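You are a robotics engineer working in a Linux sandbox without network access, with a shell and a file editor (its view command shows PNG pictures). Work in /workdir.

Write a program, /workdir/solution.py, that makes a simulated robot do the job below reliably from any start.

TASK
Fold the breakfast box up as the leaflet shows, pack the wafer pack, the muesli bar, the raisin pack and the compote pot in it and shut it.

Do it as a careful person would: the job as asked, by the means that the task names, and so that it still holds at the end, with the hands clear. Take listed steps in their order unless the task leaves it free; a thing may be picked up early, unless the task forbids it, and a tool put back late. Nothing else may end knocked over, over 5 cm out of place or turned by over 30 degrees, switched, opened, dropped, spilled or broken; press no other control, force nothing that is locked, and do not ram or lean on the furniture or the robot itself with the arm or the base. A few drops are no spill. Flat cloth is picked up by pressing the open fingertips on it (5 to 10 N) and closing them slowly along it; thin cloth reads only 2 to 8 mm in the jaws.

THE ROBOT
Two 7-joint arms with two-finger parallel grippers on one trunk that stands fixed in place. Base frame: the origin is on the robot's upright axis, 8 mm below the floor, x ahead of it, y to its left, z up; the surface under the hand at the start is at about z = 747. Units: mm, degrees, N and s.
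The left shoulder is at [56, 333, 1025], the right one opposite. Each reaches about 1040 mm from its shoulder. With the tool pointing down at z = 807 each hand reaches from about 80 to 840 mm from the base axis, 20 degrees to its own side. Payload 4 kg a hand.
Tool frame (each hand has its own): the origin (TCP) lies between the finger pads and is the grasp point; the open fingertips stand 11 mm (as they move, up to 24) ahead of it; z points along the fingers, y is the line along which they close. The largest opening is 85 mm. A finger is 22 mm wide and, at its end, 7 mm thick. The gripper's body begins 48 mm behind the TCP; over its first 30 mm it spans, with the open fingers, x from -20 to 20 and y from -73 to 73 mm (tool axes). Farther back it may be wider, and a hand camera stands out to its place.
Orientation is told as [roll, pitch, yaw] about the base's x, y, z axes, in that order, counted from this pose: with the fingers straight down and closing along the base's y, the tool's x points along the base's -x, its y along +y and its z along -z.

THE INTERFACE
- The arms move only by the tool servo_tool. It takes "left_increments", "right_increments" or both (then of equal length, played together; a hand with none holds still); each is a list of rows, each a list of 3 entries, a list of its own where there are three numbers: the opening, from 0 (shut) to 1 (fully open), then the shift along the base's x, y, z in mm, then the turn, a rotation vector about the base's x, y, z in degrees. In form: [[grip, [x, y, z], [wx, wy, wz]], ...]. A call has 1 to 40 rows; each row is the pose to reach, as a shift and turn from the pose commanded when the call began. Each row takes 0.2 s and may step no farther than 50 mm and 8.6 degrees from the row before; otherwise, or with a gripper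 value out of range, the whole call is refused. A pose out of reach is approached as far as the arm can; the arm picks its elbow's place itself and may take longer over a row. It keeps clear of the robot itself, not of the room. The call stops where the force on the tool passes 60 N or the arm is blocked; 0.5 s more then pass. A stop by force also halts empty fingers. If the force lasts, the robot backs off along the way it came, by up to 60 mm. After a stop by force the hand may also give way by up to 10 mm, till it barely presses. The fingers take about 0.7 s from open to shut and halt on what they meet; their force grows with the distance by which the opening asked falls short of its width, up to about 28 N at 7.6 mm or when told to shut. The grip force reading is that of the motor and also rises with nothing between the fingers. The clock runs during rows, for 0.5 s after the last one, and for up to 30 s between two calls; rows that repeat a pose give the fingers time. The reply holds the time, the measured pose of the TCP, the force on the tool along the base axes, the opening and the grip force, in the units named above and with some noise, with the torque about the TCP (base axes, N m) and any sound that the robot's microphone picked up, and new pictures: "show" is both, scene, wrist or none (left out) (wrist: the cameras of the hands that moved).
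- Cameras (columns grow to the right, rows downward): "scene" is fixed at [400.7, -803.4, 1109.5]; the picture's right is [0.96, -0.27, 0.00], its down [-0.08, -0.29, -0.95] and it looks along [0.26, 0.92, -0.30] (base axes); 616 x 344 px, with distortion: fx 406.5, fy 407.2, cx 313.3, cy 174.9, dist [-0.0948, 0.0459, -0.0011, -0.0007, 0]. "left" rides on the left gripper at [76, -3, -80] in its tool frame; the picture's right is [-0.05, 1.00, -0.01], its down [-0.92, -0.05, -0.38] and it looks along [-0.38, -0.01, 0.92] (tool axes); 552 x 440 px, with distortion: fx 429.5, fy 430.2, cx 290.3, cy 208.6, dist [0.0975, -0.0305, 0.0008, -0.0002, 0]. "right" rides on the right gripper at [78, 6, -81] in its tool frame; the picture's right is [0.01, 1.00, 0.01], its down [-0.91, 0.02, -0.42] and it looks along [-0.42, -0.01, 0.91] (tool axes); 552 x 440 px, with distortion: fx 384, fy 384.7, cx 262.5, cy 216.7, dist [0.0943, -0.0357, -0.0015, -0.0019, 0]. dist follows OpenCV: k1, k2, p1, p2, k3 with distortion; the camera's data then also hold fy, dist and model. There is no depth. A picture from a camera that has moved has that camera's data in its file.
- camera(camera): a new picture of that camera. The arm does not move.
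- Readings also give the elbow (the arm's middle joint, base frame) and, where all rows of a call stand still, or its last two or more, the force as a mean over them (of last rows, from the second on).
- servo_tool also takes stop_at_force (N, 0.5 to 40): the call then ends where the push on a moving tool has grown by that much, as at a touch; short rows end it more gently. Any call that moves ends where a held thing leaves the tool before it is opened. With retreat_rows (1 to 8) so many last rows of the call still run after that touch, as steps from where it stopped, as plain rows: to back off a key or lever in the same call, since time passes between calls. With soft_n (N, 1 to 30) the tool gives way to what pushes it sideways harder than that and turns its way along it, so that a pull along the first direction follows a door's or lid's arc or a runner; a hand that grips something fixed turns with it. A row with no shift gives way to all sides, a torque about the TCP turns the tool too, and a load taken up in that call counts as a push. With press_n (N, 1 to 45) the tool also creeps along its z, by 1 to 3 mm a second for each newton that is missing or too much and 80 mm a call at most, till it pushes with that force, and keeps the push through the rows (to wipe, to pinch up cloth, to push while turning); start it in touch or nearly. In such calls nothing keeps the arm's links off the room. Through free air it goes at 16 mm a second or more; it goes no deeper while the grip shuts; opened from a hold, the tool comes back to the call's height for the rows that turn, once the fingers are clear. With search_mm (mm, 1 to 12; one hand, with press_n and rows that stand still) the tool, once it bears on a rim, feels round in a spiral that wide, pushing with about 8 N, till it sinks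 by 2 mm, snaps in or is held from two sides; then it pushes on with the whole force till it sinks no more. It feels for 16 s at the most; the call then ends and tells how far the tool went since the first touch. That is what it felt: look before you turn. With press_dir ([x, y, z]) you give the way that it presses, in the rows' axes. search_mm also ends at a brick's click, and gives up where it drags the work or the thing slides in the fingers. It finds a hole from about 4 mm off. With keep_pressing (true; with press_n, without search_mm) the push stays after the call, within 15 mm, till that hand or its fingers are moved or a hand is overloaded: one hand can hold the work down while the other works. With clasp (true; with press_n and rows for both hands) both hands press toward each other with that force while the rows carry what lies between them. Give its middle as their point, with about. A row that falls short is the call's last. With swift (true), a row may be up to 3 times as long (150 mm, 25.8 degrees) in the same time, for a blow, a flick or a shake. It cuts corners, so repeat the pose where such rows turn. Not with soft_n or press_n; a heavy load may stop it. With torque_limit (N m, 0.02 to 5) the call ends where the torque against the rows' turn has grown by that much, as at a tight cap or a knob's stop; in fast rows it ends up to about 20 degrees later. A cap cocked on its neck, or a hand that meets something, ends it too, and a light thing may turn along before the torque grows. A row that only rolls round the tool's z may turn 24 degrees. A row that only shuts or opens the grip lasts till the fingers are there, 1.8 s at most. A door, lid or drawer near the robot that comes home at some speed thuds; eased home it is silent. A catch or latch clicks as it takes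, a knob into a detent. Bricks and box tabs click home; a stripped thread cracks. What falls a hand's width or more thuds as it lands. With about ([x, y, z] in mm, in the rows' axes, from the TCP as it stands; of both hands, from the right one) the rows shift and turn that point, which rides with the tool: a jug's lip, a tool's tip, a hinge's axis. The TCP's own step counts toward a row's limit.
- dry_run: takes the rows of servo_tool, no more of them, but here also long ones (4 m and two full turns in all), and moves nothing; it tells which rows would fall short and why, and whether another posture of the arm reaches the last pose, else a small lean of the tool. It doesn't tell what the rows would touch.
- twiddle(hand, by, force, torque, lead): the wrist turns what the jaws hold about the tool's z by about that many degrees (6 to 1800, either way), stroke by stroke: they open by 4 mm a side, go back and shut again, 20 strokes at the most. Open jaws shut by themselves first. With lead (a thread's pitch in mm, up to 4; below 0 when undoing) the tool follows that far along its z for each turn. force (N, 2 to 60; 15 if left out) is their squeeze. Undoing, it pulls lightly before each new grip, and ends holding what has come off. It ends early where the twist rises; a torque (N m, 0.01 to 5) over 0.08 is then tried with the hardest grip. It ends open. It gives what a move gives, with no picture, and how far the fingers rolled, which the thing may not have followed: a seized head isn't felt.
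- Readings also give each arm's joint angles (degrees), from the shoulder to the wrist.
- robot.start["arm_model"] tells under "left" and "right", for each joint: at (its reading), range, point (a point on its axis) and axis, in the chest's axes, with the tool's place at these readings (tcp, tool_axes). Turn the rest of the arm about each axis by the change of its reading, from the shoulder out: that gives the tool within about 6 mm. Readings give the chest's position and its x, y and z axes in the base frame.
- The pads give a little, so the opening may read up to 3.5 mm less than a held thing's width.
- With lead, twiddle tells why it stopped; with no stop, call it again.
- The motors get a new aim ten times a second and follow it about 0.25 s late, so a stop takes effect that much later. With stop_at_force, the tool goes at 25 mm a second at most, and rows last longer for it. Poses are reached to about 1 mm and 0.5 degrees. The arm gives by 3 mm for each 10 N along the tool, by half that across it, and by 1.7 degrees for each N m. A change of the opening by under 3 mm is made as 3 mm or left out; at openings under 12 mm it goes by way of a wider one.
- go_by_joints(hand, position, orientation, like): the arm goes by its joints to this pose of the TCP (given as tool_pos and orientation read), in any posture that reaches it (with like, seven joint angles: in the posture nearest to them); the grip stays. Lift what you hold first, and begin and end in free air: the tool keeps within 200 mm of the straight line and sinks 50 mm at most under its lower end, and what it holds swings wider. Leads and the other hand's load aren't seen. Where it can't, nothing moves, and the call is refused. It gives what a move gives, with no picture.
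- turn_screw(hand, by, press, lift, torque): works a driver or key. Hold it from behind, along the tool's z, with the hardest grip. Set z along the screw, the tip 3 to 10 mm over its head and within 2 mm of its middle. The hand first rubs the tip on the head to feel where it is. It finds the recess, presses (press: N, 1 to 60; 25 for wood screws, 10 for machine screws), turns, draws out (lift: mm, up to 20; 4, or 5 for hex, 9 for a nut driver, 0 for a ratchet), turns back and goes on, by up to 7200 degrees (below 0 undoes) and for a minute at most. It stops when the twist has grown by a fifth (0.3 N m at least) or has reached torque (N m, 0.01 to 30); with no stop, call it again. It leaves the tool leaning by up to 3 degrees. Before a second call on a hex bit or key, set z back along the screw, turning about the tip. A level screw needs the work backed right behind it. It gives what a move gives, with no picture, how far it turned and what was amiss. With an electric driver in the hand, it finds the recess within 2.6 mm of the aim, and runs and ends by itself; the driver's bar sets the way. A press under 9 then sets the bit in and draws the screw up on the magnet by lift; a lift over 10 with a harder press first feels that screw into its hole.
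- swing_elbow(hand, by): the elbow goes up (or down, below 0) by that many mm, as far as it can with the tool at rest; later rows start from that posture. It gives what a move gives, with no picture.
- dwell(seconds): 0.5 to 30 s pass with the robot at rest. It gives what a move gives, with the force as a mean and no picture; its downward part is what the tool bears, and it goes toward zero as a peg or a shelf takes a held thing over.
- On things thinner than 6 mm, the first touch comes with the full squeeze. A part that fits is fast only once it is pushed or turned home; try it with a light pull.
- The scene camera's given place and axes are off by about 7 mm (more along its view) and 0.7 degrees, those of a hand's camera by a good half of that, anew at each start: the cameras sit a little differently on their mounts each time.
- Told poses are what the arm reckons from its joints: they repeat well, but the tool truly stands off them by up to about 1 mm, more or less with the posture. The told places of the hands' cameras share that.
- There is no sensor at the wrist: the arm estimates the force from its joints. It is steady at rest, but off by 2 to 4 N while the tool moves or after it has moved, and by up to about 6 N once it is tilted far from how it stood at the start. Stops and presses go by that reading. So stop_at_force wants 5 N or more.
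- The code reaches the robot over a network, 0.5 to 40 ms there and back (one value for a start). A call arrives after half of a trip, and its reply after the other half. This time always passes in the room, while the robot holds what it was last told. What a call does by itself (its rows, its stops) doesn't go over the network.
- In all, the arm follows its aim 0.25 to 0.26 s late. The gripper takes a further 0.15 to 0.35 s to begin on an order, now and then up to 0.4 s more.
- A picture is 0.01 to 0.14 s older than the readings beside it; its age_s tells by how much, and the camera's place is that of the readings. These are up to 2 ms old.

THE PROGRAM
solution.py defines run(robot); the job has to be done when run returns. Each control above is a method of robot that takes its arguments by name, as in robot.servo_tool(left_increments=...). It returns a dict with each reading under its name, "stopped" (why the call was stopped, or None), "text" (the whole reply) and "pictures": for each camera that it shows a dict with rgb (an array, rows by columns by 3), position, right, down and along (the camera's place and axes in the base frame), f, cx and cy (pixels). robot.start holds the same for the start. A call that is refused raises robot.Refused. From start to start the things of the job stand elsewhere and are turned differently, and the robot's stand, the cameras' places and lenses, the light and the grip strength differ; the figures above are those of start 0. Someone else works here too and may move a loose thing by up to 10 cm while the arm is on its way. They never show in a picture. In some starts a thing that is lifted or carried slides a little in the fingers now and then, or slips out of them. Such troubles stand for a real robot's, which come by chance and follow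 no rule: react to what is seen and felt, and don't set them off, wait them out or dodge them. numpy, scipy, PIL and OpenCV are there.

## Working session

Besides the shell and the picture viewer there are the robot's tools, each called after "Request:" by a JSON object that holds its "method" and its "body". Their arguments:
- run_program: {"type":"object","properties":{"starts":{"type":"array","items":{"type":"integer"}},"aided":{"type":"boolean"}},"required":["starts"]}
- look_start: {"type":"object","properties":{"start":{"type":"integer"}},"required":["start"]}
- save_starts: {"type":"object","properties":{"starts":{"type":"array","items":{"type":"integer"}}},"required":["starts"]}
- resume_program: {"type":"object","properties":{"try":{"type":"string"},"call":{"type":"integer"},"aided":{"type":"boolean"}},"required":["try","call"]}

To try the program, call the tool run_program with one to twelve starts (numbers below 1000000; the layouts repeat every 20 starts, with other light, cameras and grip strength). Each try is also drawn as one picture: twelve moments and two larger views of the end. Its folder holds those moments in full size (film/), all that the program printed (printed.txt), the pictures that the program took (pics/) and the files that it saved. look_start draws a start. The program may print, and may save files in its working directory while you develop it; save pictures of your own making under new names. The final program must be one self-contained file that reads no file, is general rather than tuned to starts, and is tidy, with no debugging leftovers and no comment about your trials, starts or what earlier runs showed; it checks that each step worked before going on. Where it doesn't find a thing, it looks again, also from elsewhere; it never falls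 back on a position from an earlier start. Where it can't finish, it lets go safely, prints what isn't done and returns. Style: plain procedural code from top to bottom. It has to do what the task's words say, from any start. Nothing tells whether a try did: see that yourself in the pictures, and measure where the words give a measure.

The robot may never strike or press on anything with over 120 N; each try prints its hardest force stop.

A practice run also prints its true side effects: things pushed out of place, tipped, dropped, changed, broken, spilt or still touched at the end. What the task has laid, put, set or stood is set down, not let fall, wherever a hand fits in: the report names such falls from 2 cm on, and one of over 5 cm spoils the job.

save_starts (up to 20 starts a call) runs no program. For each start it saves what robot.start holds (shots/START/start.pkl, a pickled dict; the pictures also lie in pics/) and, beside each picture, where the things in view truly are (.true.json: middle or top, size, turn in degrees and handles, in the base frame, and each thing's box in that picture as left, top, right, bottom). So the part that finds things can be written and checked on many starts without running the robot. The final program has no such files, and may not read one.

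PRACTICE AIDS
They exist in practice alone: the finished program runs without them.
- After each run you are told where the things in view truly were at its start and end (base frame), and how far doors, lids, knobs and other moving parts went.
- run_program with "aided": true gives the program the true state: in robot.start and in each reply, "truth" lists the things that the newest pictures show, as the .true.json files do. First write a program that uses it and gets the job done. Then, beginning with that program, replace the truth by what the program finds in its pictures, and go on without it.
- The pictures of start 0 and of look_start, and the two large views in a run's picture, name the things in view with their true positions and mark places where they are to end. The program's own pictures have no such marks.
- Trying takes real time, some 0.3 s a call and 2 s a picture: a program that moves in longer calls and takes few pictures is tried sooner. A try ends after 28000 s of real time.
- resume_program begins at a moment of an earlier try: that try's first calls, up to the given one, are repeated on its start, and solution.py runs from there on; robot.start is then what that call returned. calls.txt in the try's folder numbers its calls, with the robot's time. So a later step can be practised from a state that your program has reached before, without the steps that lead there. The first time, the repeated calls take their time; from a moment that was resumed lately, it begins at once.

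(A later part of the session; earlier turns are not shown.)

Request:
{"method": "run_program", "body": {"starts": [110,102,103,106,112,115,117,118,114,100], "aided": true}}

```text
start 110: the program ran to its end; ended at 1100 s after 637 calls; force stops 0; side effects: none; picture: runs/065_start110/film.png
truly, at the start (base frame, mm): breakfast box middle [465.0, -18.0, 748.0], turned 180.0 degrees; wafer pack middle [352.0, 321.0, 757.0], turned 93.0 degrees; breakfast box inside top [465.0, -20.0, 749.0], turned 180.0 degrees; muesli bar middle [638.0, 262.0, 755.0], turned 2.0 degrees; raisin pack middle [282.0, -214.0, 757.0], turned -127.0 degrees; compote pot middle [463.0, -476.0, 758.0], turned -58.0 degrees; breakfast box inner wall middle [466.0, 154.0, 748.0], turned to -0.0 degrees (shut 90.0, open 0.0); breakfast box wall top middle [466.0, 125.0, 748.0], turned to -0.0 degrees (shut 90.0, open 0.0); breakfast box front wall middle [466.0, 95.0, 748.0], turned to -0.0 degrees (shut 90.0, open 0.0); breakfast box lid middle [463.0, -239.0, 748.0], turned to 0.0 degrees (shut 90.0, open 0.0); breakfast box left front ear middle [589.0, 94.0, 748.0], turned to -0.0 degrees (shut 90.0, open 0.0); breakfast box lid flap middle [463.0, -343.0, 748.0], turned to 0.0 degrees (shut 90.0, open 0.0); breakfast box left lid wing middle [576.0, -244.0, 748.0], turned to 0.0 degrees (shut 90.0, open 0.0); breakfast box right lid wing middle [351.0, -242.0, 748.0], turned to 0.0 degrees (shut 90.0, open 0.0); breakfast box back wall middle [464.0, -131.0, 748.0], turned to -0.0 degrees (shut 90.0, open 0.0); breakfast box right front ear middle [343.0, 95.0, 748.0], turned to -0.0 degrees (shut 90.0, open 0.0)
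truly, at the end (base frame, mm): breakfast box middle [395.0, 112.0, 748.0], turned -178.0 degrees; breakfast box wall top middle [393.0, 196.0, 801.0], turned to 84.5 degrees (shut 90.0, open 0.0); short divider middle [382.0, -751.0, 770.0], turned -5.0 degrees; breakfast box left front ear middle [460.0, 198.0, 775.0], turned to 89.6 degrees (shut 90.0, open 0.0); breakfast box front wall middle [392.0, 199.0, 775.0], turned to 89.5 degrees (shut 90.0, open 0.0); breakfast box inner wall middle [393.0, 192.0, 776.0], turned to 94.7 degrees (shut 90.0, open 0.0); breakfast box lid flap middle [393.0, 187.0, 778.0], turned to 87.2 degrees (shut 90.0, open 0.0)
truly, parts that move: breakfast box inner wall turns from 90 (shut) to 0 (open) degrees: -0 at the start, -0 to 107.5 on the way, 94.7 at the end; breakfast box wall top turns from 90 (shut) to 0 (open) degrees: -0 at the start, -0.2 to 103.4 on the way, 84.5 at the end; breakfast box front wall turns from 90 (shut) to 0 (open) degrees: -0 at the start, -0 to 90.4 on the way, 89.5 at the end; breakfast box lid turns from 90 (shut) to 0 (open) degrees: 0 at the start, -1.4 to 92.5 on the way, 92.5 at the end; breakfast box left front ear turns from 90 (shut) to 0 (open) degrees: -0 at the start, -30.2 to 146.9 on the way, 89.6 at the end; breakfast box lid flap turns from 90 (shut) to 0 (open) degrees: 0 at the start, 0 to 111.3 on the way, 87.2 at the end; breakfast box left lid wing turns from 90 (shut) to 0 (open) degrees: 0 at the start, 0 to 167.7 on the way, 96.5 at the end; breakfast box right lid wing turns from 90 (shut) to 0 (open) degrees: 0 at the start, 0 to 164.7 on the way, 95 at the end

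start 102: the program ran to its end; ended at 1067 s after 605 calls; force stops 0; side effects: none; picture: runs/065_start102/film.png
truly, at the start (base frame, mm): breakfast box middle [620.0, -56.0, 733.0], turned 1.0 degrees; wafer pack middle [460.0, 357.0, 743.0], turned 81.0 degrees; breakfast box inside top [620.0, -55.0, 735.0], turned 1.0 degrees; muesli bar middle [647.0, 379.0, 742.0], turned -144.0 degrees; raisin pack middle [463.0, -277.0, 741.0], turned 13.0 degrees; compote pot middle [804.0, -280.0, 743.0], turned -136.0 degrees; breakfast box left lid wing middle [502.0, 165.0, 733.0], turned to 0.0 degrees (shut 90.0, open 0.0); breakfast box lid middle [615.0, 165.0, 733.0], turned to 0.0 degrees (shut 90.0, open 0.0); breakfast box left back ear middle [495.0, 53.0, 733.0], turned to 0.0 degrees (shut 90.0, open 0.0); breakfast box lid flap middle [613.0, 268.0, 733.0], turned to 0.0 degrees (shut 90.0, open 0.0); breakfast box left front ear middle [500.0, -172.0, 733.0], turned to -0.0 degrees (shut 90.0, open 0.0); breakfast box back wall middle [618.0, 57.0, 733.0], turned to -0.0 degrees (shut 90.0, open 0.0); breakfast box inner wall middle [624.0, -229.0, 733.0], turned to -0.0 degrees (shut 90.0, open 0.0); breakfast box wall top middle [624.0, -200.0, 733.0], turned to -0.0 degrees (shut 90.0, open 0.0); breakfast box front wall middle [623.0, -170.0, 733.0], turned to -0.0 degrees (shut 90.0, open 0.0); breakfast box right lid wing middle [728.0, 171.0, 733.0], turned to 0.0 degrees (shut 90.0, open 0.0)
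truly, at the end (base frame, mm): breakfast box middle [481.0, -102.0, 733.0], turned -1.0 degrees; short divider middle [649.0, -655.0, 755.0], turned 7.0 degrees; breakfast box wall top middle [480.0, -185.0, 787.0], turned to 89.0 degrees (shut 90.0, open 0.0); long divider middle [653.0, -694.0, 755.0], turned 7.0 degrees; breakfast box front wall middle [480.0, -189.0, 760.0], turned to 89.5 degrees (shut 90.0, open 0.0); breakfast box inner wall middle [480.0, -181.0, 761.0], turned to 90.2 degrees (shut 90.0, open 0.0); breakfast box right front ear middle [548.0, -186.0, 760.0], turned to 89.6 degrees (shut 90.0, open 0.0); short divider middle [658.0, -733.0, 755.0], turned 7.0 degrees; divider holder middle [658.0, -733.0, 740.0], turned -83.0 degrees; long divider middle [662.0, -771.0, 755.0], turned 7.0 degrees
truly, parts that move: breakfast box left lid wing turns from 90 (shut) to 0 (open) degrees: 0 at the start, 0 to 165.9 on the way, 95.8 at the end; breakfast box lid turns from 90 (shut) to 0 (open) degrees: 0 at the start, -1.5 to 92.4 on the way, 92.4 at the end; breakfast box left back ear turns from 90 (shut) to 0 (open) degrees: 0 at the start, -71 to 151 on the way, 89.5 at the end; breakfast box lid flap turns from 90 (shut) to 0 (open) degrees: 0 at the start, 0 to 113.7 on the way, 87.4 at the end; breakfast box left front ear turns from 90 (shut) to 0 (open) degrees: -0 at the start, -71 to 148.2 on the way, 89.6 at the end; breakfast box back wall turns from 90 (shut) to 0 (open) degrees: -0 at the start, -0.3 to 90.5 on the way, 88 at the end; breakfast box inner wall turns from 90 (shut) to 0 (open) degrees: -0 at the start, -0 to 107 on the way, 90.2 at the end; breakfast box wall top turns from 90 (shut) to 0 (open) degrees: -0 at the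 start, -0.1 to 107.6 on the way, 89 at the end

start 103: the program ran to its end; ended at 1011 s after 566 calls; force stops 0; side effects: none; picture: runs/065_start103/film.png
truly, at the start (base frame, mm): breakfast box middle [610.0, 12.0, 738.0], turned 175.0 degrees; wafer pack middle [527.0, 334.0, 747.0], turned 56.0 degrees; breakfast box inside top [610.0, 10.0, 739.0], turned 175.0 degrees; muesli bar middle [707.0, 378.0, 746.0], turned -127.0 degrees; raisin pack middle [609.0, -487.0, 746.0], turned 120.0 degrees; compote pot middle [736.0, -391.0, 749.0], turned 65.0 degrees; breakfast box right lid wing middle [477.0, -201.0, 738.0], turned to 0.0 degrees (shut 90.0, open 0.0); breakfast box lid middle [589.0, -209.0, 738.0], turned to 0.0 degrees (shut 90.0, open 0.0); breakfast box lid flap middle [579.0, -312.0, 738.0], turned to 0.0 degrees (shut 90.0, open 0.0); breakfast box right front ear middle [498.0, 135.0, 738.0], turned to -0.0 degrees (shut 90.0, open 0.0); breakfast box right back ear middle [477.0, -89.0, 738.0], turned to 0.0 degrees (shut 90.0, open 0.0); breakfast box back wall middle [599.0, -101.0, 738.0], turned to -0.0 degrees (shut 90.0, open 0.0); breakfast box right side middle [487.0, 23.0, 738.0], turned to 0.0 degrees (shut 90.0, open 0.0); breakfast box left lid wing middle [701.0, -223.0, 738.0], turned to 0.0 degrees (shut 90.0, open 0.0); breakfast box wall top middle [623.0, 154.0, 738.0], turned to -0.0 degrees (shut 90.0, open 0.0); breakfast box inner wall middle [626.0, 183.0, 738.0], turned to -0.0 degrees (shut 90.0, open 0.0)
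truly, at the end (base frame, mm): breakfast box middle [546.0, 101.0, 738.0], turned -178.0 degrees; short divider middle [578.0, -655.0, 760.0], turned -3.0 degrees; long divider middle [575.0, -694.0, 760.0], turned -3.0 degrees; short divider middle [573.0, -733.0, 760.0], turned -3.0 degrees; breakfast box wall top middle [543.0, 184.0, 791.0], turned to 87.4 degrees (shut 90.0, open 0.0); divider holder middle [573.0, -733.0, 744.0], turned -93.0 degrees; breakfast box front wall middle [543.0, 188.0, 765.0], turned to 89.5 degrees (shut 90.0, open 0.0); breakfast box inner wall middle [543.0, 180.0, 765.0], turned to 91.8 degrees (shut 90.0, open 0.0); breakfast box lid flap middle [543.0, 176.0, 768.0], turned to 87.1 degrees (shut 90.0, open 0.0); breakfast box left front ear middle [610.0, 187.0, 765.0], turned to 89.6 degrees (shut 90.0, open 0.0)
truly, parts that move: breakfast box right lid wing turns from 90 (shut) to 0 (open) degrees: 0 at the start, 0 to 165.8 on the way, 95.8 at the end; breakfast box lid turns from 90 (shut) to 0 (open) degrees: 0 at the start, -1.4 to 92.6 on the way, 92.6 at the end; breakfast box lid flap turns from 90 (shut) to 0 (open) degrees: 0 at the start, 0 to 124.1 on the way, 87.1 at the end; breakfast box right front ear turns from 90 (shut) to 0 (open) degrees: -0 at the start, -30.7 to 145.2 on the way, 89.6 at the end; breakfast box right back ear turns from 90 (shut) to 0 (open) degrees: 0 at the start, -30.6 to 145.3 on the way, 89.5 at the end; breakfast box back wall turns from 90 (shut) to 0 (open) degrees: -0 at the start, -0.1 to 90.5 on the way, 87.6 at the end; breakfast box right side turns from 90 (shut) to 0 (open) degrees: 0 at the start, 0 to 147.6 on the way, 89.4 at the end; breakfast box left lid wing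 turns from 90 (shut) to 0 (open) degrees: 0 at the start, 0 to 167.9 on the way, 97.1 at the end

start 106: the program ran to its end; ended at 979 s after 554 calls; force stops 0; side effects: none; picture: runs/065_start106/film.png
truly, at the start (base frame, mm): breakfast box middle [523.0, -23.0, 733.0], turned -166.0 degrees; wafer pack middle [486.0, 345.0, 743.0], turned 139.0 degrees; breakfast box inside top [523.0, -25.0, 735.0], turned -166.0 degrees; muesli bar middle [717.0, 319.0, 740.0], turned -93.0 degrees; raisin pack middle [751.0, -417.0, 742.0], turned -19.0 degrees; compote pot middle [536.0, -438.0, 744.0], turned -125.0 degrees; breakfast box lid flap middle [599.0, -339.0, 733.0], turned to 0.0 degrees (shut 90.0, open 0.0); breakfast box lid middle [575.0, -238.0, 733.0], turned to 0.0 degrees (shut 90.0, open 0.0); breakfast box right lid wing middle [466.0, -268.0, 733.0], turned to 0.0 degrees (shut 90.0, open 0.0); breakfast box left lid wing middle [685.0, -215.0, 733.0], turned to 0.0 degrees (shut 90.0, open 0.0); breakfast box inner wall middle [482.0, 145.0, 733.0], turned to -0.0 degrees (shut 90.0, open 0.0); breakfast box wall top middle [489.0, 116.0, 733.0], turned to -0.0 degrees (shut 90.0, open 0.0); breakfast box front wall middle [496.0, 87.0, 733.0], turned to -0.0 degrees (shut 90.0, open 0.0); breakfast box back wall middle [550.0, -133.0, 733.0], turned to -0.0 degrees (shut 90.0, open 0.0); breakfast box left front ear middle [616.0, 115.0, 733.0], turned to -0.0 degrees (shut 90.0, open 0.0); breakfast box right back ear middle [430.0, -162.0, 733.0], turned to 0.0 degrees (shut 90.0, open 0.0)
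truly, at the end (base frame, mm): breakfast box middle [467.0, 106.0, 733.0], turned -179.0 degrees; short divider middle [481.0, -655.0, 755.0], turned -4.0 degrees; long divider middle [478.0, -694.0, 755.0], turned -4.0 degrees; short divider middle [475.0, -733.0, 755.0], turned -4.0 degrees; divider holder middle [475.0, -733.0, 739.0], turned -94.0 degrees; breakfast box wall top middle [465.0, 189.0, 786.0], turned to 88.0 degrees (shut 90.0, open 0.0); long divider middle [472.0, -771.0, 755.0], turned -4.0 degrees; breakfast box front wall middle [465.0, 193.0, 760.0], turned to 89.5 degrees (shut 90.0, open 0.0); breakfast box inner wall middle [465.0, 185.0, 760.0], turned to 91.3 degrees (shut 90.0, open 0.0); breakfast box lid flap middle [465.0, 182.0, 763.0], turned to 88.5 degrees (shut 90.0, open 0.0); short divider middle [469.0, -810.0, 755.0], turned -4.0 degrees
truly, parts that move: breakfast box lid flap turns from 90 (shut) to 0 (open) degrees: 0 at the start, 0 to 113.8 on the way, 88.5 at the end; breakfast box lid turns from 90 (shut) to 0 (open) degrees: 0 at the start, 0 to 91.5 on the way, 91.5 at the end; breakfast box right lid wing turns from 90 (shut) to 0 (open) degrees: 0 at the start, 0 to 164.9 on the way, 95.4 at the end; breakfast box left lid wing turns from 90 (shut) to 0 (open) degrees: 0 at the start, 0 to 169.4 on the way, 97.8 at the end; breakfast box inner wall turns from 90 (shut) to 0 (open) degrees: -0 at the start, -0 to 106.2 on the way, 91.3 at the end; breakfast box wall top turns from 90 (shut) to 0 (open) degrees: -0 at the start, -0.1 to 105.6 on the way, 88 at the end; breakfast box front wall turns from 90 (shut) to 0 (open) degrees: -0 at the start, -0 to 91.1 on the way, 89.5 at the end; breakfast box back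 wall turns from 90 (shut) to 0 (open) degrees: -0 at the start, -0.2 to 90.5 on the way, 88.9 at the end

start 112: the program ran to its end; ended at 1022 s after 578 calls; force stops 0; side effects: none; picture: runs/065_start112/film.png
truly, at the start (base frame, mm): breakfast box middle [499.0, 10.0, 745.0], turned 148.0 degrees; wafer pack middle [441.0, 233.0, 755.0], turned 24.0 degrees; breakfast box inside top [498.0, 9.0, 746.0], turned 148.0 degrees; muesli bar middle [475.0, -463.0, 752.0], turned -77.0 degrees; raisin pack middle [720.0, 238.0, 754.0], turned 65.0 degrees; compote pot middle [324.0, -443.0, 754.0], turned 43.0 degrees; breakfast box right front ear middle [455.0, 171.0, 745.0], turned to -0.0 degrees (shut 90.0, open 0.0); breakfast box wall top middle [576.0, 131.0, 745.0], turned to -0.0 degrees (shut 90.0, open 0.0); breakfast box left lid wing middle [474.0, -240.0, 745.0], turned to 0.0 degrees (shut 90.0, open 0.0); breakfast box front wall middle [560.0, 106.0, 745.0], turned to -0.0 degrees (shut 90.0, open 0.0); breakfast box inner wall middle [591.0, 156.0, 745.0], turned to -0.0 degrees (shut 90.0, open 0.0); breakfast box lid middle [381.0, -177.0, 745.0], turned to 0.0 degrees (shut 90.0, open 0.0); breakfast box right side middle [395.0, 76.0, 745.0], turned to 0.0 degrees (shut 90.0, open 0.0); breakfast box left back ear middle [543.0, -151.0, 745.0], turned to 0.0 degrees (shut 90.0, open 0.0); breakfast box lid flap middle [326.0, -264.0, 745.0], turned to 0.0 degrees (shut 90.0, open 0.0); breakfast box left front ear middle [663.0, 40.0, 745.0], turned to -0.0 degrees (shut 90.0, open 0.0)
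truly, at the end (base frame, mm): breakfast box middle [416.0, 102.0, 745.0], turned -179.0 degrees; breakfast box wall top middle [414.0, 185.0, 798.0], turned to 89.1 degrees (shut 90.0, open 0.0); breakfast box front wall middle [414.0, 189.0, 771.0], turned to 89.5 degrees (shut 90.0, open 0.0); breakfast box inner wall middle [414.0, 182.0, 772.0], turned to 90.2 degrees (shut 90.0, open 0.0); breakfast box lid flap middle [414.0, 178.0, 774.0], turned to 88.2 degrees (shut 90.0, open 0.0); breakfast box leaflet middle [785.0, -264.0, 876.0], turned -88.0 degrees
truly, parts that move: breakfast box right front ear turns from 90 (shut) to 0 (open) degrees: -0 at the start, -43 to 145.9 on the way, 89.6 at the end; breakfast box wall top turns from 90 (shut) to 0 (open) degrees: -0 at the start, -0.1 to 108.1 on the way, 89.1 at the end; breakfast box left lid wing turns from 90 (shut) to 0 (open) degrees: 0 at the start, 0 to 167.8 on the way, 96.8 at the end; breakfast box front wall turns from 90 (shut) to 0 (open) degrees: -0 at the start, -0 to 91.1 on the way, 89.5 at the end; breakfast box inner wall turns from 90 (shut) to 0 (open) degrees: -0 at the start, -0.5 to 109 on the way, 90.2 at the end; breakfast box lid turns from 90 (shut) to 0 (open) degrees: 0 at the start, -1.5 to 91.8 on the way, 91.8 at the end; breakfast box right side turns from 90 (shut) to 0 (open) degrees: 0 at the start, 0 to 150.6 on the way, 89.2 at the end; breakfast box left back ear turns from 90 (shut) to 0 (open) degrees: 0 at the start, -27.9 to 147.8 on the way, 89.5 at the end

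start 115: the program ran to its end; ended at 1083 s after 613 calls; force stops 0; side effects: none; picture: runs/065_start115/film.png
truly, at the start (base frame, mm): breakfast box middle [673.0, 116.0, 732.0], turned 130.0 degrees; wafer pack middle [554.0, 357.0, 742.0], turned 101.0 degrees; breakfast box inside top [672.0, 115.0, 734.0], turned 130.0 degrees; muesli bar middle [666.0, 335.0, 741.0], turned -139.0 degrees; raisin pack middle [744.0, -443.0, 741.0], turned 76.0 degrees; compote pot middle [489.0, -300.0, 744.0], turned -87.0 degrees; breakfast box right back ear middle [508.0, 139.0, 732.0], turned to 0.0 degrees (shut 90.0, open 0.0); breakfast box right side middle [594.0, 211.0, 732.0], turned to 0.0 degrees (shut 90.0, open 0.0); breakfast box left lid wing middle [572.0, -114.0, 732.0], turned to 0.0 degrees (shut 90.0, open 0.0); breakfast box lid flap middle [423.0, -91.0, 732.0], turned to 0.0 degrees (shut 90.0, open 0.0); breakfast box lid middle [503.0, -25.0, 732.0], turned to 0.0 degrees (shut 90.0, open 0.0); breakfast box right front ear middle [681.0, 282.0, 732.0], turned to -0.0 degrees (shut 90.0, open 0.0); breakfast box right lid wing middle [428.0, 59.0, 732.0], turned to 0.0 degrees (shut 90.0, open 0.0); breakfast box left back ear middle [665.0, -51.0, 732.0], turned to 0.0 degrees (shut 90.0, open 0.0); breakfast box back wall middle [586.0, 44.0, 732.0], turned to -0.0 degrees (shut 90.0, open 0.0); breakfast box front wall middle [760.0, 188.0, 732.0], turned to -0.0 degrees (shut 90.0, open 0.0)
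truly, at the end (base frame, mm): breakfast box middle [537.0, 106.0, 732.0], turned -179.0 degrees; short divider middle [553.0, -679.0, 757.0], turned -7.0 degrees; long divider middle [548.0, -721.0, 757.0], turned -7.0 degrees; breakfast box wall top middle [536.0, 189.0, 785.0], turned to 90.4 degrees (shut 90.0, open 0.0); short divider middle [543.0, -763.0, 757.0], turned -7.0 degrees; breakfast box front wall middle [536.0, 193.0, 759.0], turned to 89.5 degrees (shut 90.0, open 0.0); breakfast box inner wall middle [536.0, 185.0, 759.0], turned to 88.9 degrees (shut 90.0, open 0.0); divider holder middle [543.0, -763.0, 739.0], turned -97.0 degrees; breakfast box lid flap middle [536.0, 181.0, 762.0], turned to 87.7 degrees (shut 90.0, open 0.0)
truly, parts that move: breakfast box right back ear turns from 90 (shut) to 0 (open) degrees: 0 at the start, -30.8 to 146.5 on the way, 89.5 at the end; breakfast box right side turns from 90 (shut) to 0 (open) degrees: 0 at the start, 0 to 147.6 on the way, 89.3 at the end; breakfast box left lid wing turns from 90 (shut) to 0 (open) degrees: 0 at the start, 0 to 169 on the way, 97.4 at the end; breakfast box lid flap turns from 90 (shut) to 0 (open) degrees: 0 at the start, 0 to 115.8 on the way, 87.7 at the end; breakfast box lid turns from 90 (shut) to 0 (open) degrees: 0 at the start, 0 to 92.2 on the way, 92.2 at the end; breakfast box right front ear turns from 90 (shut) to 0 (open) degrees: -0 at the start, -30.8 to 147.4 on the way, 89.6 at the end; breakfast box right lid wing turns from 90 (shut) to 0 (open) degrees: 0 at the start, 0 to 164.6 on the way, 94.8 at the end; breakfast box left back ear turns from 90 (shut) to 0 (open) degrees: 0 at the start, -29.6 to 149.6 on the way, 89.5 at the end

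start 117: the program ran to its end; ended at 1028 s after 583 calls; force stops 0; side effects: none; picture: runs/065_start117/film.png
truly, at the start (base frame, mm): breakfast box middle [605.0, -75.0, 746.0], turned 171.0 degrees; wafer pack middle [728.0, 220.0, 756.0], turned 166.0 degrees; breakfast box inside top [604.0, -77.0, 748.0], turned 171.0 degrees; muesli bar middle [592.0, 304.0, 754.0], turned 50.0 degrees; raisin pack middle [509.0, -491.0, 754.0], turned 155.0 degrees; compote pot middle [685.0, -435.0, 757.0], turned 136.0 degrees; breakfast box lid middle [569.0, -294.0, 746.0], turned to 0.0 degrees (shut 90.0, open 0.0); breakfast box right lid wing middle [458.0, -279.0, 746.0], turned to 0.0 degrees (shut 90.0, open 0.0); breakfast box back wall middle [587.0, -187.0, 746.0], turned to -0.0 degrees (shut 90.0, open 0.0); breakfast box lid flap middle [553.0, -396.0, 746.0], turned to 0.0 degrees (shut 90.0, open 0.0); breakfast box right front ear middle [501.0, 55.0, 746.0], turned to -0.0 degrees (shut 90.0, open 0.0); breakfast box left lid wing middle [680.0, -315.0, 746.0], turned to 0.0 degrees (shut 90.0, open 0.0); breakfast box inner wall middle [632.0, 95.0, 746.0], turned to -0.0 degrees (shut 90.0, open 0.0); breakfast box wall top middle [628.0, 66.0, 746.0], turned to -0.0 degrees (shut 90.0, open 0.0); breakfast box right back ear middle [465.0, -167.0, 746.0], turned to 0.0 degrees (shut 90.0, open 0.0); breakfast box front wall middle [623.0, 37.0, 746.0], turned to -0.0 degrees (shut 90.0, open 0.0)
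truly, at the end (base frame, mm): breakfast box middle [550.0, 107.0, 746.0], turned -179.0 degrees; breakfast box wall top middle [548.0, 191.0, 800.0], turned to 86.7 degrees (shut 90.0, open 0.0); breakfast box front wall middle [548.0, 194.0, 773.0], turned to 89.5 degrees (shut 90.0, open 0.0); breakfast box inner wall middle [548.0, 187.0, 774.0], turned to 92.6 degrees (shut 90.0, open 0.0); breakfast box lid flap middle [548.0, 183.0, 776.0], turned to 87.9 degrees (shut 90.0, open 0.0); short divider middle [552.0, -790.0, 769.0], turned -7.0 degrees
truly, parts that move: breakfast box lid turns from 90 (shut) to 0 (open) degrees: 0 at the start, -1.4 to 92 on the way, 92 at the end; breakfast box right lid wing turns from 90 (shut) to 0 (open) degrees: 0 at the start, 0 to 164.2 on the way, 94.8 at the end; breakfast box back wall turns from 90 (shut) to 0 (open) degrees: -0 at the start, -0.1 to 90.5 on the way, 88.5 at the end; breakfast box lid flap turns from 90 (shut) to 0 (open) degrees: 0 at the start, 0 to 116.8 on the way, 87.9 at the end; breakfast box right front ear turns from 90 (shut) to 0 (open) degrees: -0 at the start, -33 to 145.9 on the way, 89.6 at the end; breakfast box left lid wing turns from 90 (shut) to 0 (open) degrees: 0 at the start, 0 to 169.4 on the way, 97.8 at the end; breakfast box inner wall turns from 90 (shut) to 0 (open) degrees: -0 at the start, -0 to 105.4 on the way, 92.6 at the end; breakfast box wall top turns from 90 (shut) to 0 (open) degrees: -0 at the start, -0.1 to 103 on the way, 86.7 at the end

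start 118: the program ran to its end; ended at 1050 s after 587 calls; force stops 0; side effects: none; picture: runs/065_start118/film.png
truly, at the start (base frame, mm): breakfast box middle [518.0, 2.0, 737.0], turned -156.0 degrees; wafer pack middle [515.0, 346.0, 747.0], turned 79.0 degrees; breakfast box inside top [519.0, 0.0, 739.0], turned -156.0 degrees; muesli bar middle [676.0, 288.0, 745.0], turned 130.0 degrees; raisin pack middle [570.0, -390.0, 746.0], turned -51.0 degrees; compote pot middle [491.0, -400.0, 748.0], turned -36.0 degrees; breakfast box left front ear middle [584.0, 155.0, 737.0], turned to -0.0 degrees (shut 90.0, open 0.0); breakfast box wall top middle [459.0, 132.0, 737.0], turned to -0.0 degrees (shut 90.0, open 0.0); breakfast box inner wall middle [447.0, 159.0, 737.0], turned to -0.0 degrees (shut 90.0, open 0.0); breakfast box front wall middle [471.0, 105.0, 737.0], turned to -0.0 degrees (shut 90.0, open 0.0); breakfast box right lid wing middle [508.0, -249.0, 737.0], turned to 0.0 degrees (shut 90.0, open 0.0); breakfast box right back ear middle [453.0, -152.0, 737.0], turned to 0.0 degrees (shut 90.0, open 0.0); breakfast box left side middle [630.0, 53.0, 737.0], turned to 0.0 degrees (shut 90.0, open 0.0); breakfast box lid middle [610.0, -200.0, 737.0], turned to 0.0 degrees (shut 90.0, open 0.0); breakfast box back wall middle [565.0, -101.0, 737.0], turned to -0.0 degrees (shut 90.0, open 0.0); breakfast box right front ear middle [360.0, 53.0, 737.0], turned to -0.0 degrees (shut 90.0, open 0.0)
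truly, at the end (base frame, mm): breakfast box middle [463.0, 96.0, 737.0], turned -177.0 degrees; short divider middle [579.0, -659.0, 762.0], turned 1.0 degrees; long divider middle [580.0, -701.0, 762.0], turned 1.0 degrees; breakfast box wall top middle [458.0, 179.0, 791.0], turned to 89.0 degrees (shut 90.0, open 0.0); short divider middle [581.0, -744.0, 762.0], turned 1.0 degrees; breakfast box front wall middle [458.0, 182.0, 764.0], turned to 89.5 degrees (shut 90.0, open 0.0); divider holder middle [581.0, -744.0, 745.0], turned -89.0 degrees; breakfast box left front ear middle [526.0, 183.0, 764.0], turned to 89.6 degrees (shut 90.0, open 0.0); breakfast box lid flap middle [459.0, 171.0, 767.0], turned to 87.6 degrees (shut 90.0, open 0.0); long divider middle [582.0, -787.0, 762.0], turned 1.0 degrees
truly, parts that move: breakfast box left front ear turns from 90 (shut) to 0 (open) degrees: -0 at the start, -34.6 to 147.2 on the way, 89.6 at the end; breakfast box wall top turns from 90 (shut) to 0 (open) degrees: -0 at the start, -0.1 to 104.3 on the way, 89 at the end; breakfast box inner wall turns from 90 (shut) to 0 (open) degrees: -0 at the start, -0 to 108.9 on the way, 90.3 at the end; breakfast box front wall turns from 90 (shut) to 0 (open) degrees: -0 at the start, -0 to 90.7 on the way, 89.5 at the end; breakfast box right lid wing turns from 90 (shut) to 0 (open) degrees: 0 at the start, 0 to 166.1 on the way, 96 at the end; breakfast box right back ear turns from 90 (shut) to 0 (open) degrees: 0 at the start, -39.1 to 149.4 on the way, 89.5 at the end; breakfast box left side turns from 90 (shut) to 0 (open) degrees: 0 at the start, 0 to 148.6 on the way, 89.3 at the end; breakfast box lid turns from 90 (shut) to 0 (open) degrees: 0 at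 the start, -1.5 to 92.2 on the way, 92.2 at the end

start 114: the program ran to its end; ended at 952 s after 523 calls; force stops 0; side effects: none; picture: runs/065_start114/film.png
truly, at the start (base frame, mm): breakfast box middle [625.0, 19.0, 741.0], turned 6.0 degrees; wafer pack middle [509.0, 422.0, 750.0], turned -103.0 degrees; breakfast box inside top [625.0, 21.0, 742.0], turned 6.0 degrees; muesli bar middle [788.0, 447.0, 749.0], turned -15.0 degrees; raisin pack middle [680.0, -413.0, 750.0], turned -67.0 degrees; compote pot middle [437.0, -31.0, 751.0], turned 27.0 degrees; breakfast box lid flap middle [591.0, 342.0, 741.0], turned to 0.0 degrees (shut 90.0, open 0.0); breakfast box left front ear middle [515.0, -105.0, 741.0], turned to -0.0 degrees (shut 90.0, open 0.0); breakfast box left lid wing middle [489.0, 231.0, 741.0], turned to 0.0 degrees (shut 90.0, open 0.0); breakfast box lid middle [602.0, 239.0, 741.0], turned to 0.0 degrees (shut 90.0, open 0.0); breakfast box inner wall middle [643.0, -152.0, 741.0], turned to -0.0 degrees (shut 90.0, open 0.0); breakfast box wall top middle [640.0, -123.0, 741.0], turned to -0.0 degrees (shut 90.0, open 0.0); breakfast box front wall middle [637.0, -93.0, 741.0], turned to -0.0 degrees (shut 90.0, open 0.0); breakfast box right lid wing middle [713.0, 255.0, 741.0], turned to 0.0 degrees (shut 90.0, open 0.0); breakfast box left side middle [503.0, 6.0, 741.0], turned to 0.0 degrees (shut 90.0, open 0.0); breakfast box back wall middle [613.0, 132.0, 741.0], turned to -0.0 degrees (shut 90.0, open 0.0)
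truly, at the end (base frame, mm): breakfast box middle [503.0, -100.0, 741.0], turned -1.0 degrees; short divider middle [602.0, -618.0, 762.0], turned 0.0 degrees; long divider middle [602.0, -655.0, 762.0], turned 0.0 degrees; short divider middle [603.0, -693.0, 762.0], turned 0.0 degrees; divider holder middle [603.0, -693.0, 747.0], turned -90.0 degrees; breakfast box wall top middle [501.0, -183.0, 794.0], turned to 87.2 degrees (shut 90.0, open 0.0); long divider middle [603.0, -730.0, 762.0], turned 0.0 degrees; breakfast box front wall middle [501.0, -187.0, 767.0], turned to 89.5 degrees (shut 90.0, open 0.0); breakfast box inner wall middle [501.0, -180.0, 768.0], turned to 92.0 degrees (shut 90.0, open 0.0); breakfast box right front ear middle [569.0, -185.0, 768.0], turned to 89.6 degrees (shut 90.0, open 0.0); short divider middle [603.0, -768.0, 762.0], turned 0.0 degrees
truly, parts that move: breakfast box lid flap turns from 90 (shut) to 0 (open) degrees: 0 at the start, 0 to 119.9 on the way, 87.9 at the end; breakfast box left front ear turns from 90 (shut) to 0 (open) degrees: -0 at the start, -37.1 to 148.1 on the way, 89.6 at the end; breakfast box left lid wing turns from 90 (shut) to 0 (open) degrees: 0 at the start, 0 to 163.8 on the way, 94.7 at the end; breakfast box lid turns from 90 (shut) to 0 (open) degrees: 0 at the start, -1.5 to 92 on the way, 92 at the end; breakfast box inner wall turns from 90 (shut) to 0 (open) degrees: -0 at the start, -0 to 106.1 on the way, 92 at the end; breakfast box wall top turns from 90 (shut) to 0 (open) degrees: -0 at the start, -0.1 to 104.1 on the way, 87.2 at the end; breakfast box front wall turns from 90 (shut) to 0 (open) degrees: -0 at the start, -0 to 90.5 on the way, 89.5 at the end; breakfast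 box right lid wing turns from 90 (shut) to 0 (open) degrees: 0 at the start, 0 to 166.9 on the way, 96.5 at the end

start 100: the program ran to its end; ended at 970 s after 537 calls; force stops 0; side effects: none; picture: runs/065_start100/film.png
truly, at the start (base frame, mm): breakfast box middle [575.0, 158.0, 749.0], turned 160.0 degrees; wafer pack middle [576.0, 552.0, 759.0], turned 95.0 degrees; breakfast box inside top [575.0, 156.0, 750.0], turned 160.0 degrees; muesli bar middle [598.0, -304.0, 756.0], turned -143.0 degrees; raisin pack middle [443.0, 451.0, 757.0], turned -25.0 degrees; compote pot middle [802.0, -235.0, 760.0], turned 172.0 degrees; breakfast box lid middle [499.0, -50.0, 749.0], turned to 0.0 degrees (shut 90.0, open 0.0); breakfast box right lid wing middle [392.0, -15.0, 749.0], turned to 0.0 degrees (shut 90.0, open 0.0); breakfast box lid flap middle [464.0, -147.0, 749.0], turned to 0.0 degrees (shut 90.0, open 0.0); breakfast box back wall middle [536.0, 51.0, 749.0], turned to -0.0 degrees (shut 90.0, open 0.0); breakfast box left lid wing middle [604.0, -92.0, 749.0], turned to 0.0 degrees (shut 90.0, open 0.0); breakfast box right back ear middle [421.0, 94.0, 749.0], turned to 0.0 degrees (shut 90.0, open 0.0); breakfast box left back ear middle [652.0, 10.0, 749.0], turned to 0.0 degrees (shut 90.0, open 0.0); breakfast box right front ear middle [498.0, 306.0, 749.0], turned to -0.0 degrees (shut 90.0, open 0.0); breakfast box right side middle [459.0, 200.0, 749.0], turned to 0.0 degrees (shut 90.0, open 0.0); breakfast box inner wall middle [634.0, 320.0, 749.0], turned to -0.0 degrees (shut 90.0, open 0.0)
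truly, at the end (base frame, mm): breakfast box middle [486.0, 113.0, 749.0], turned 179.0 degrees; short divider middle [614.0, -560.0, 771.0], turned 4.0 degrees; long divider middle [617.0, -599.0, 771.0], turned 4.0 degrees; short divider middle [619.0, -637.0, 771.0], turned 4.0 degrees; divider holder middle [619.0, -637.0, 755.0], turned -86.0 degrees; long divider middle [622.0, -676.0, 771.0], turned 4.0 degrees; breakfast box wall top middle [487.0, 196.0, 802.0], turned to 87.6 degrees (shut 90.0, open 0.0); breakfast box front wall middle [487.0, 199.0, 776.0], turned to 89.5 degrees (shut 90.0, open 0.0); short divider middle [625.0, -714.0, 771.0], turned 4.0 degrees; breakfast box inner wall middle [487.0, 192.0, 776.0], turned to 91.6 degrees (shut 90.0, open 0.0); breakfast box lid flap middle [487.0, 188.0, 778.0], turned to 88.4 degrees (shut 90.0, open 0.0); breakfast box left front ear middle [554.0, 195.0, 776.0], turned to 89.6 degrees (shut 90.0, open 0.0)
truly, parts that move: breakfast box lid turns from 90 (shut) to 0 (open) degrees: 0 at the start, 0 to 91.7 on the way, 91.7 at the end; breakfast box right lid wing turns from 90 (shut) to 0 (open) degrees: 0 at the start, 0 to 163.9 on the way, 94.7 at the end; breakfast box lid flap turns from 90 (shut) to 0 (open) degrees: 0 at the start, 0 to 121.8 on the way, 88.4 at the end; breakfast box back wall turns from 90 (shut) to 0 (open) degrees: -0 at the start, -0.1 to 90.5 on the way, 89.1 at the end; breakfast box left lid wing turns from 90 (shut) to 0 (open) degrees: 0 at the start, 0 to 169.8 on the way, 98.1 at the end; breakfast box right back ear turns from 90 (shut) to 0 (open) degrees: 0 at the start, -34.6 to 146.5 on the way, 89.6 at the end; breakfast box left back ear turns from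 90 (shut) to 0 (open) degrees: 0 at the start, -31.1 to 147.7 on the way, 89.6 at the end; breakfast box right front ear turns from 90 (shut) to 0 (open) degrees: -0 at the start, -34.6 to 147.2 on the way, 89.6 at the end
```

```bash
cd /workdir && ./R; WD=130 ./G '^(T|m mind_table_edge)'
```

```text
065_start100 shut_lid c537 t=970 w(-54,-1) m(63,0) r(6,-47) c(8,18) picks6 finds0 minq0.81 A 86,85,82,84,85,81,24,50,98,97,38,37 shutq
065_start102 shut_lid c605 t=1067 w(-51,-1) m(61,-2) r(7,-49) c(8,16) picks7 finds0 minq0.80 A 85,79,89,83,84,86,82,22,50,102,98,39,39 shutq
065_start103 shut_lid c566 t=1011 w(-54,1) m(62,1) r(7,-50) c(6,15) picks6 finds0 minq0.86 A 85,83,83,83,85,82,24,49,97,97,40,39 shutq
    !! set_down:7<pack:11 stopped in row 7 (right hand): the force 
065_start106 shut_lid c554 t=979 w(-56,1) m(62,-0) r(5,-50) c(7,17) picks5 finds0 minq0.87 A 85,86,81,82,86,82,25,50,96,97,39,38 shutq
065_start110 shut_lid c637 t=1100 w(-52,3) m(64,-0) r(9,-45) c(10,22) picks7 finds0 minq0.83 A 85,86,86,83,85,81,24,50,97,97,39,38 shutq
    !! fold_ear:12<fold_sides_and_ears:12 left hand out of reach, (row 13: joint 4 at its end ; short by 10.0 mm and 0.0 degrees)
065_start112 shut_lid c578 t=1022 w(-53,0) m(63,-1) r(8,-48) c(8,19) picks5 finds0 minq0.86 A 84,86,82,83,85,81,22,51,97,97,39,38 shutq
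    !! slide_blank:17 right hand out of reach, (row 1: joint 4 at its end ; short by 29.0 mm and 1.0 degrees)
    !! slide_blank:19 right hand out of reach, (row 1: joint 4 at its end ; short by 3.0 mm and 1.0 degrees)
065_start114 shut_lid c523 t=952 w(-56,0) m(61,-0) r(5,-48) c(6,19) picks6 finds0 minq0.64 A 85,82,84,84,88,82,23,49,95,94,39,38 shutq
    !! set_down:7<park:12 stopped in row 7 (right hand): the force 
    !! set_down:7<pack:11 stopped in row 7 (right hand): the force 
065_start115 shut_lid c613 t=1083 w(-55,-2) m(60,-2) r(6,-48) c(6,18) picks7 finds0 minq0.85 A 85,82,85,81,85,84,24,51,96,4,97,42,41 shutq
    !! survey:13 left hand out of reach, (row 1: joint 4 at its end ; short by 8.0 mm and 6.0 degrees)
    !! set_down:7<park:12 stopped in row 7 (right hand): the force 
065_start117 shut_lid c583 t=1028 w(-55,-2) m(62,-1) r(6,-46) c(7,21) picks6 finds0 minq0.69 A 84,82,83,82,85,82,24,51,98,97,40,38 shutq
065_start118 shut_lid c587 t=1050 w(-55,-0) m(60,1) r(5,-46) c(4,20) picks8 finds0 minq0.81 A 88,83,83,83,87,83,26,51,98,97,41,40 shutq
# 065_start100
T lips [-22.4, -26.4]
# 065_start102
T lips [-31.7, 6.3]
m mind_table_edge:8<crease:14 c330 t=610 r[-11.8, -200.3, 13.3] F[-1, -1, 0] o0.0 g22
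# 065_start103
T lips [-39.4, -15.4]
m mind_table_edge:8<crease:14 c285 t=543 l[11.4, -199.5, 12.4] F[3, 0, -1] o0.0 g24
# 065_start106
T lips [-13.2, 16.8]
m mind_table_edge:8<crease:14 c135 t=238 l[-8.7, 15.4, 12.9] F[1, -1, 2] o0.0 g18
# 065_start110
T lips [-2.1, 27.9]
m mind_table_edge:8<crease:14 c228 t=362 l[-9.7, 15.4, 11.9] F[0, -1, 0] o0.0 g32
# 065_start112
T lips [8.3, 44.3]
m mind_table_edge:8<crease:14 c156 t=268 l[-12.2, 15.3, 12.6] F[-1, 0, -1] o0.0 g22
# 065_start114
T lips [-42.4, -28.4]
# 065_start115
T lips [-48.4, -8.5]
m mind_table_edge:8<crease:14 c350 t=636 l[-9.5, -199.9, 12.9] F[0, 0, -1] o0.0 g29
# 065_start117
T lips [-55.0, -17.0]
m mind_table_edge:8<crease:14 c281 t=541 l[-5.2, -199.7, 12.2] F[-1, -1, -2] o0.0 g19
# 065_start118
T lips [-39.0, -31.0]
```

```bash
cd /workdir && ls && wc -l dev/core.py dev/see.py dev/j1.py dev/j2.py && cat M && cat R && ls runs 2>/dev/null | tail -5
```

```text
B
F
G
L
M
R
dev
pics
runs
shots
solution.py
start0
tmp
  216 dev/core.py
  407 dev/see.py
  424 dev/j1.py
  524 dev/j2.py
 1571 total
#!/usr/bin/env python3
# M [-r run stage] [-t run call] [-u stage] [-w fn,fn] [-x] [-e x1] [--final]
import glob,base64,pickle,argparse,zlib
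a=argparse.ArgumentParser(); a.add_argument('-r',nargs=2); a.add_argument('-t',nargs=2); a.add_argument('-u'); a.add_argument('-e'); a.add_argument('-w',default=''); a.add_argument('-x',action='store_true'); a.add_argument('--final',action='store_true'); a=a.parse_args()
src='\n\n\n'.join(open(f'/workdir/dev/{f}.py').read().strip('\n') for f in ['core','see','j1','j2']+([] if a.final else ['shim'])+([a.e] if a.e else []))+'\n'
res=None
if a.r:
    d=glob.glob(f'/workdir/runs/{a.r[0]}')[0]; st=pickle.loads(zlib.decompress(open(f'{d}/state_{a.r[1]}.pkl','rb').read()))
    if a.t:
        with open(f'/workdir/runs/{a.t[0]}/takes.pkl','rb') as f:
            while True:
                try: t=pickle.load(f)
                except EOFError: break
                if t['call']>int(a.t[1]): break
        st.update(t['S']); st['calls']=int(a.t[1]); st['stale']=True
    res=(a.r[1],base64.b64encode(zlib.compress(pickle.dumps(st))).decode()); print('try',d.split('/')[-1],'call',st['calls'])
if not a.final: src+=f'RESUME={res!r}\nUNTIL={a.u!r}\nWATCH={[w for w in a.w.split(",") if w]!r}\nEXTRA={a.x}\n'
compile(src,'solution.py','exec'); open('/workdir/solution.py','w').write(src)
#!/usr/bin/env python3
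# R [run] : short report of each try
import sys,glob,re,os,pickle,numpy as np
r=sys.argv[1] if len(sys.argv)>1 else sorted(os.listdir('/workdir/runs'))[-1].split('_')[0]
for d in sorted(glob.glob(f'/workdir/runs/{r}*'),key=lambda s:[int(x) for x in re.findall(r'\d+',s)]):
    L=open(d+'/log.txt').read().split('\n'); s=os.path.basename(d)+' '+([l for l in L if l.startswith('==')] or [''])[-1][3:]
    last={}
    for l in L:
        m=re.match(r'f see_packed\S* c\d+ (\w+) +q=([\d.]+) .*uv\[(.*?), (.*?)\]',l)
        if m: last[m[1]]=f"{m[1][0]}({float(m[3]):.0f},{float(m[4]):.0f})"
    s+=' '+' '.join(last.values())+' picks%d finds%d'%(sum(l.startswith('m pick_up:21') or l.startswith('m pick_up:22') for l in L),sum(l.startswith('m stand_back:3<find_food') for l in L))
    s+=' minq%.2f'%min(float(x) for l in L if l.startswith('b look') for x in re.findall(r'q=([\d.]+)',l))
    s+=' A '+','.join(re.findall(r' (-?[\d.]+)(?: true.*)?$',l)[0] for l in L if l.startswith('a '))
    s+=' shutq'+str(max([x for l in L if l.startswith('f shut') for x in re.findall(r'q=(-?[\d.]+)',l)],default=''))
    print(s)
    for l in L:
        if l.startswith('XX') or l.startswith('!!') and not re.search('feel_table|click, click',l):
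            print('   ',re.sub(r'; the commanded.*|approached as far as the arm can: row \d+ |\(1 is at the shoulder\)|on the tool changed by as much as was asked','',l)[:150])
065_start112
065_start114
065_start115
065_start117
065_start118
```

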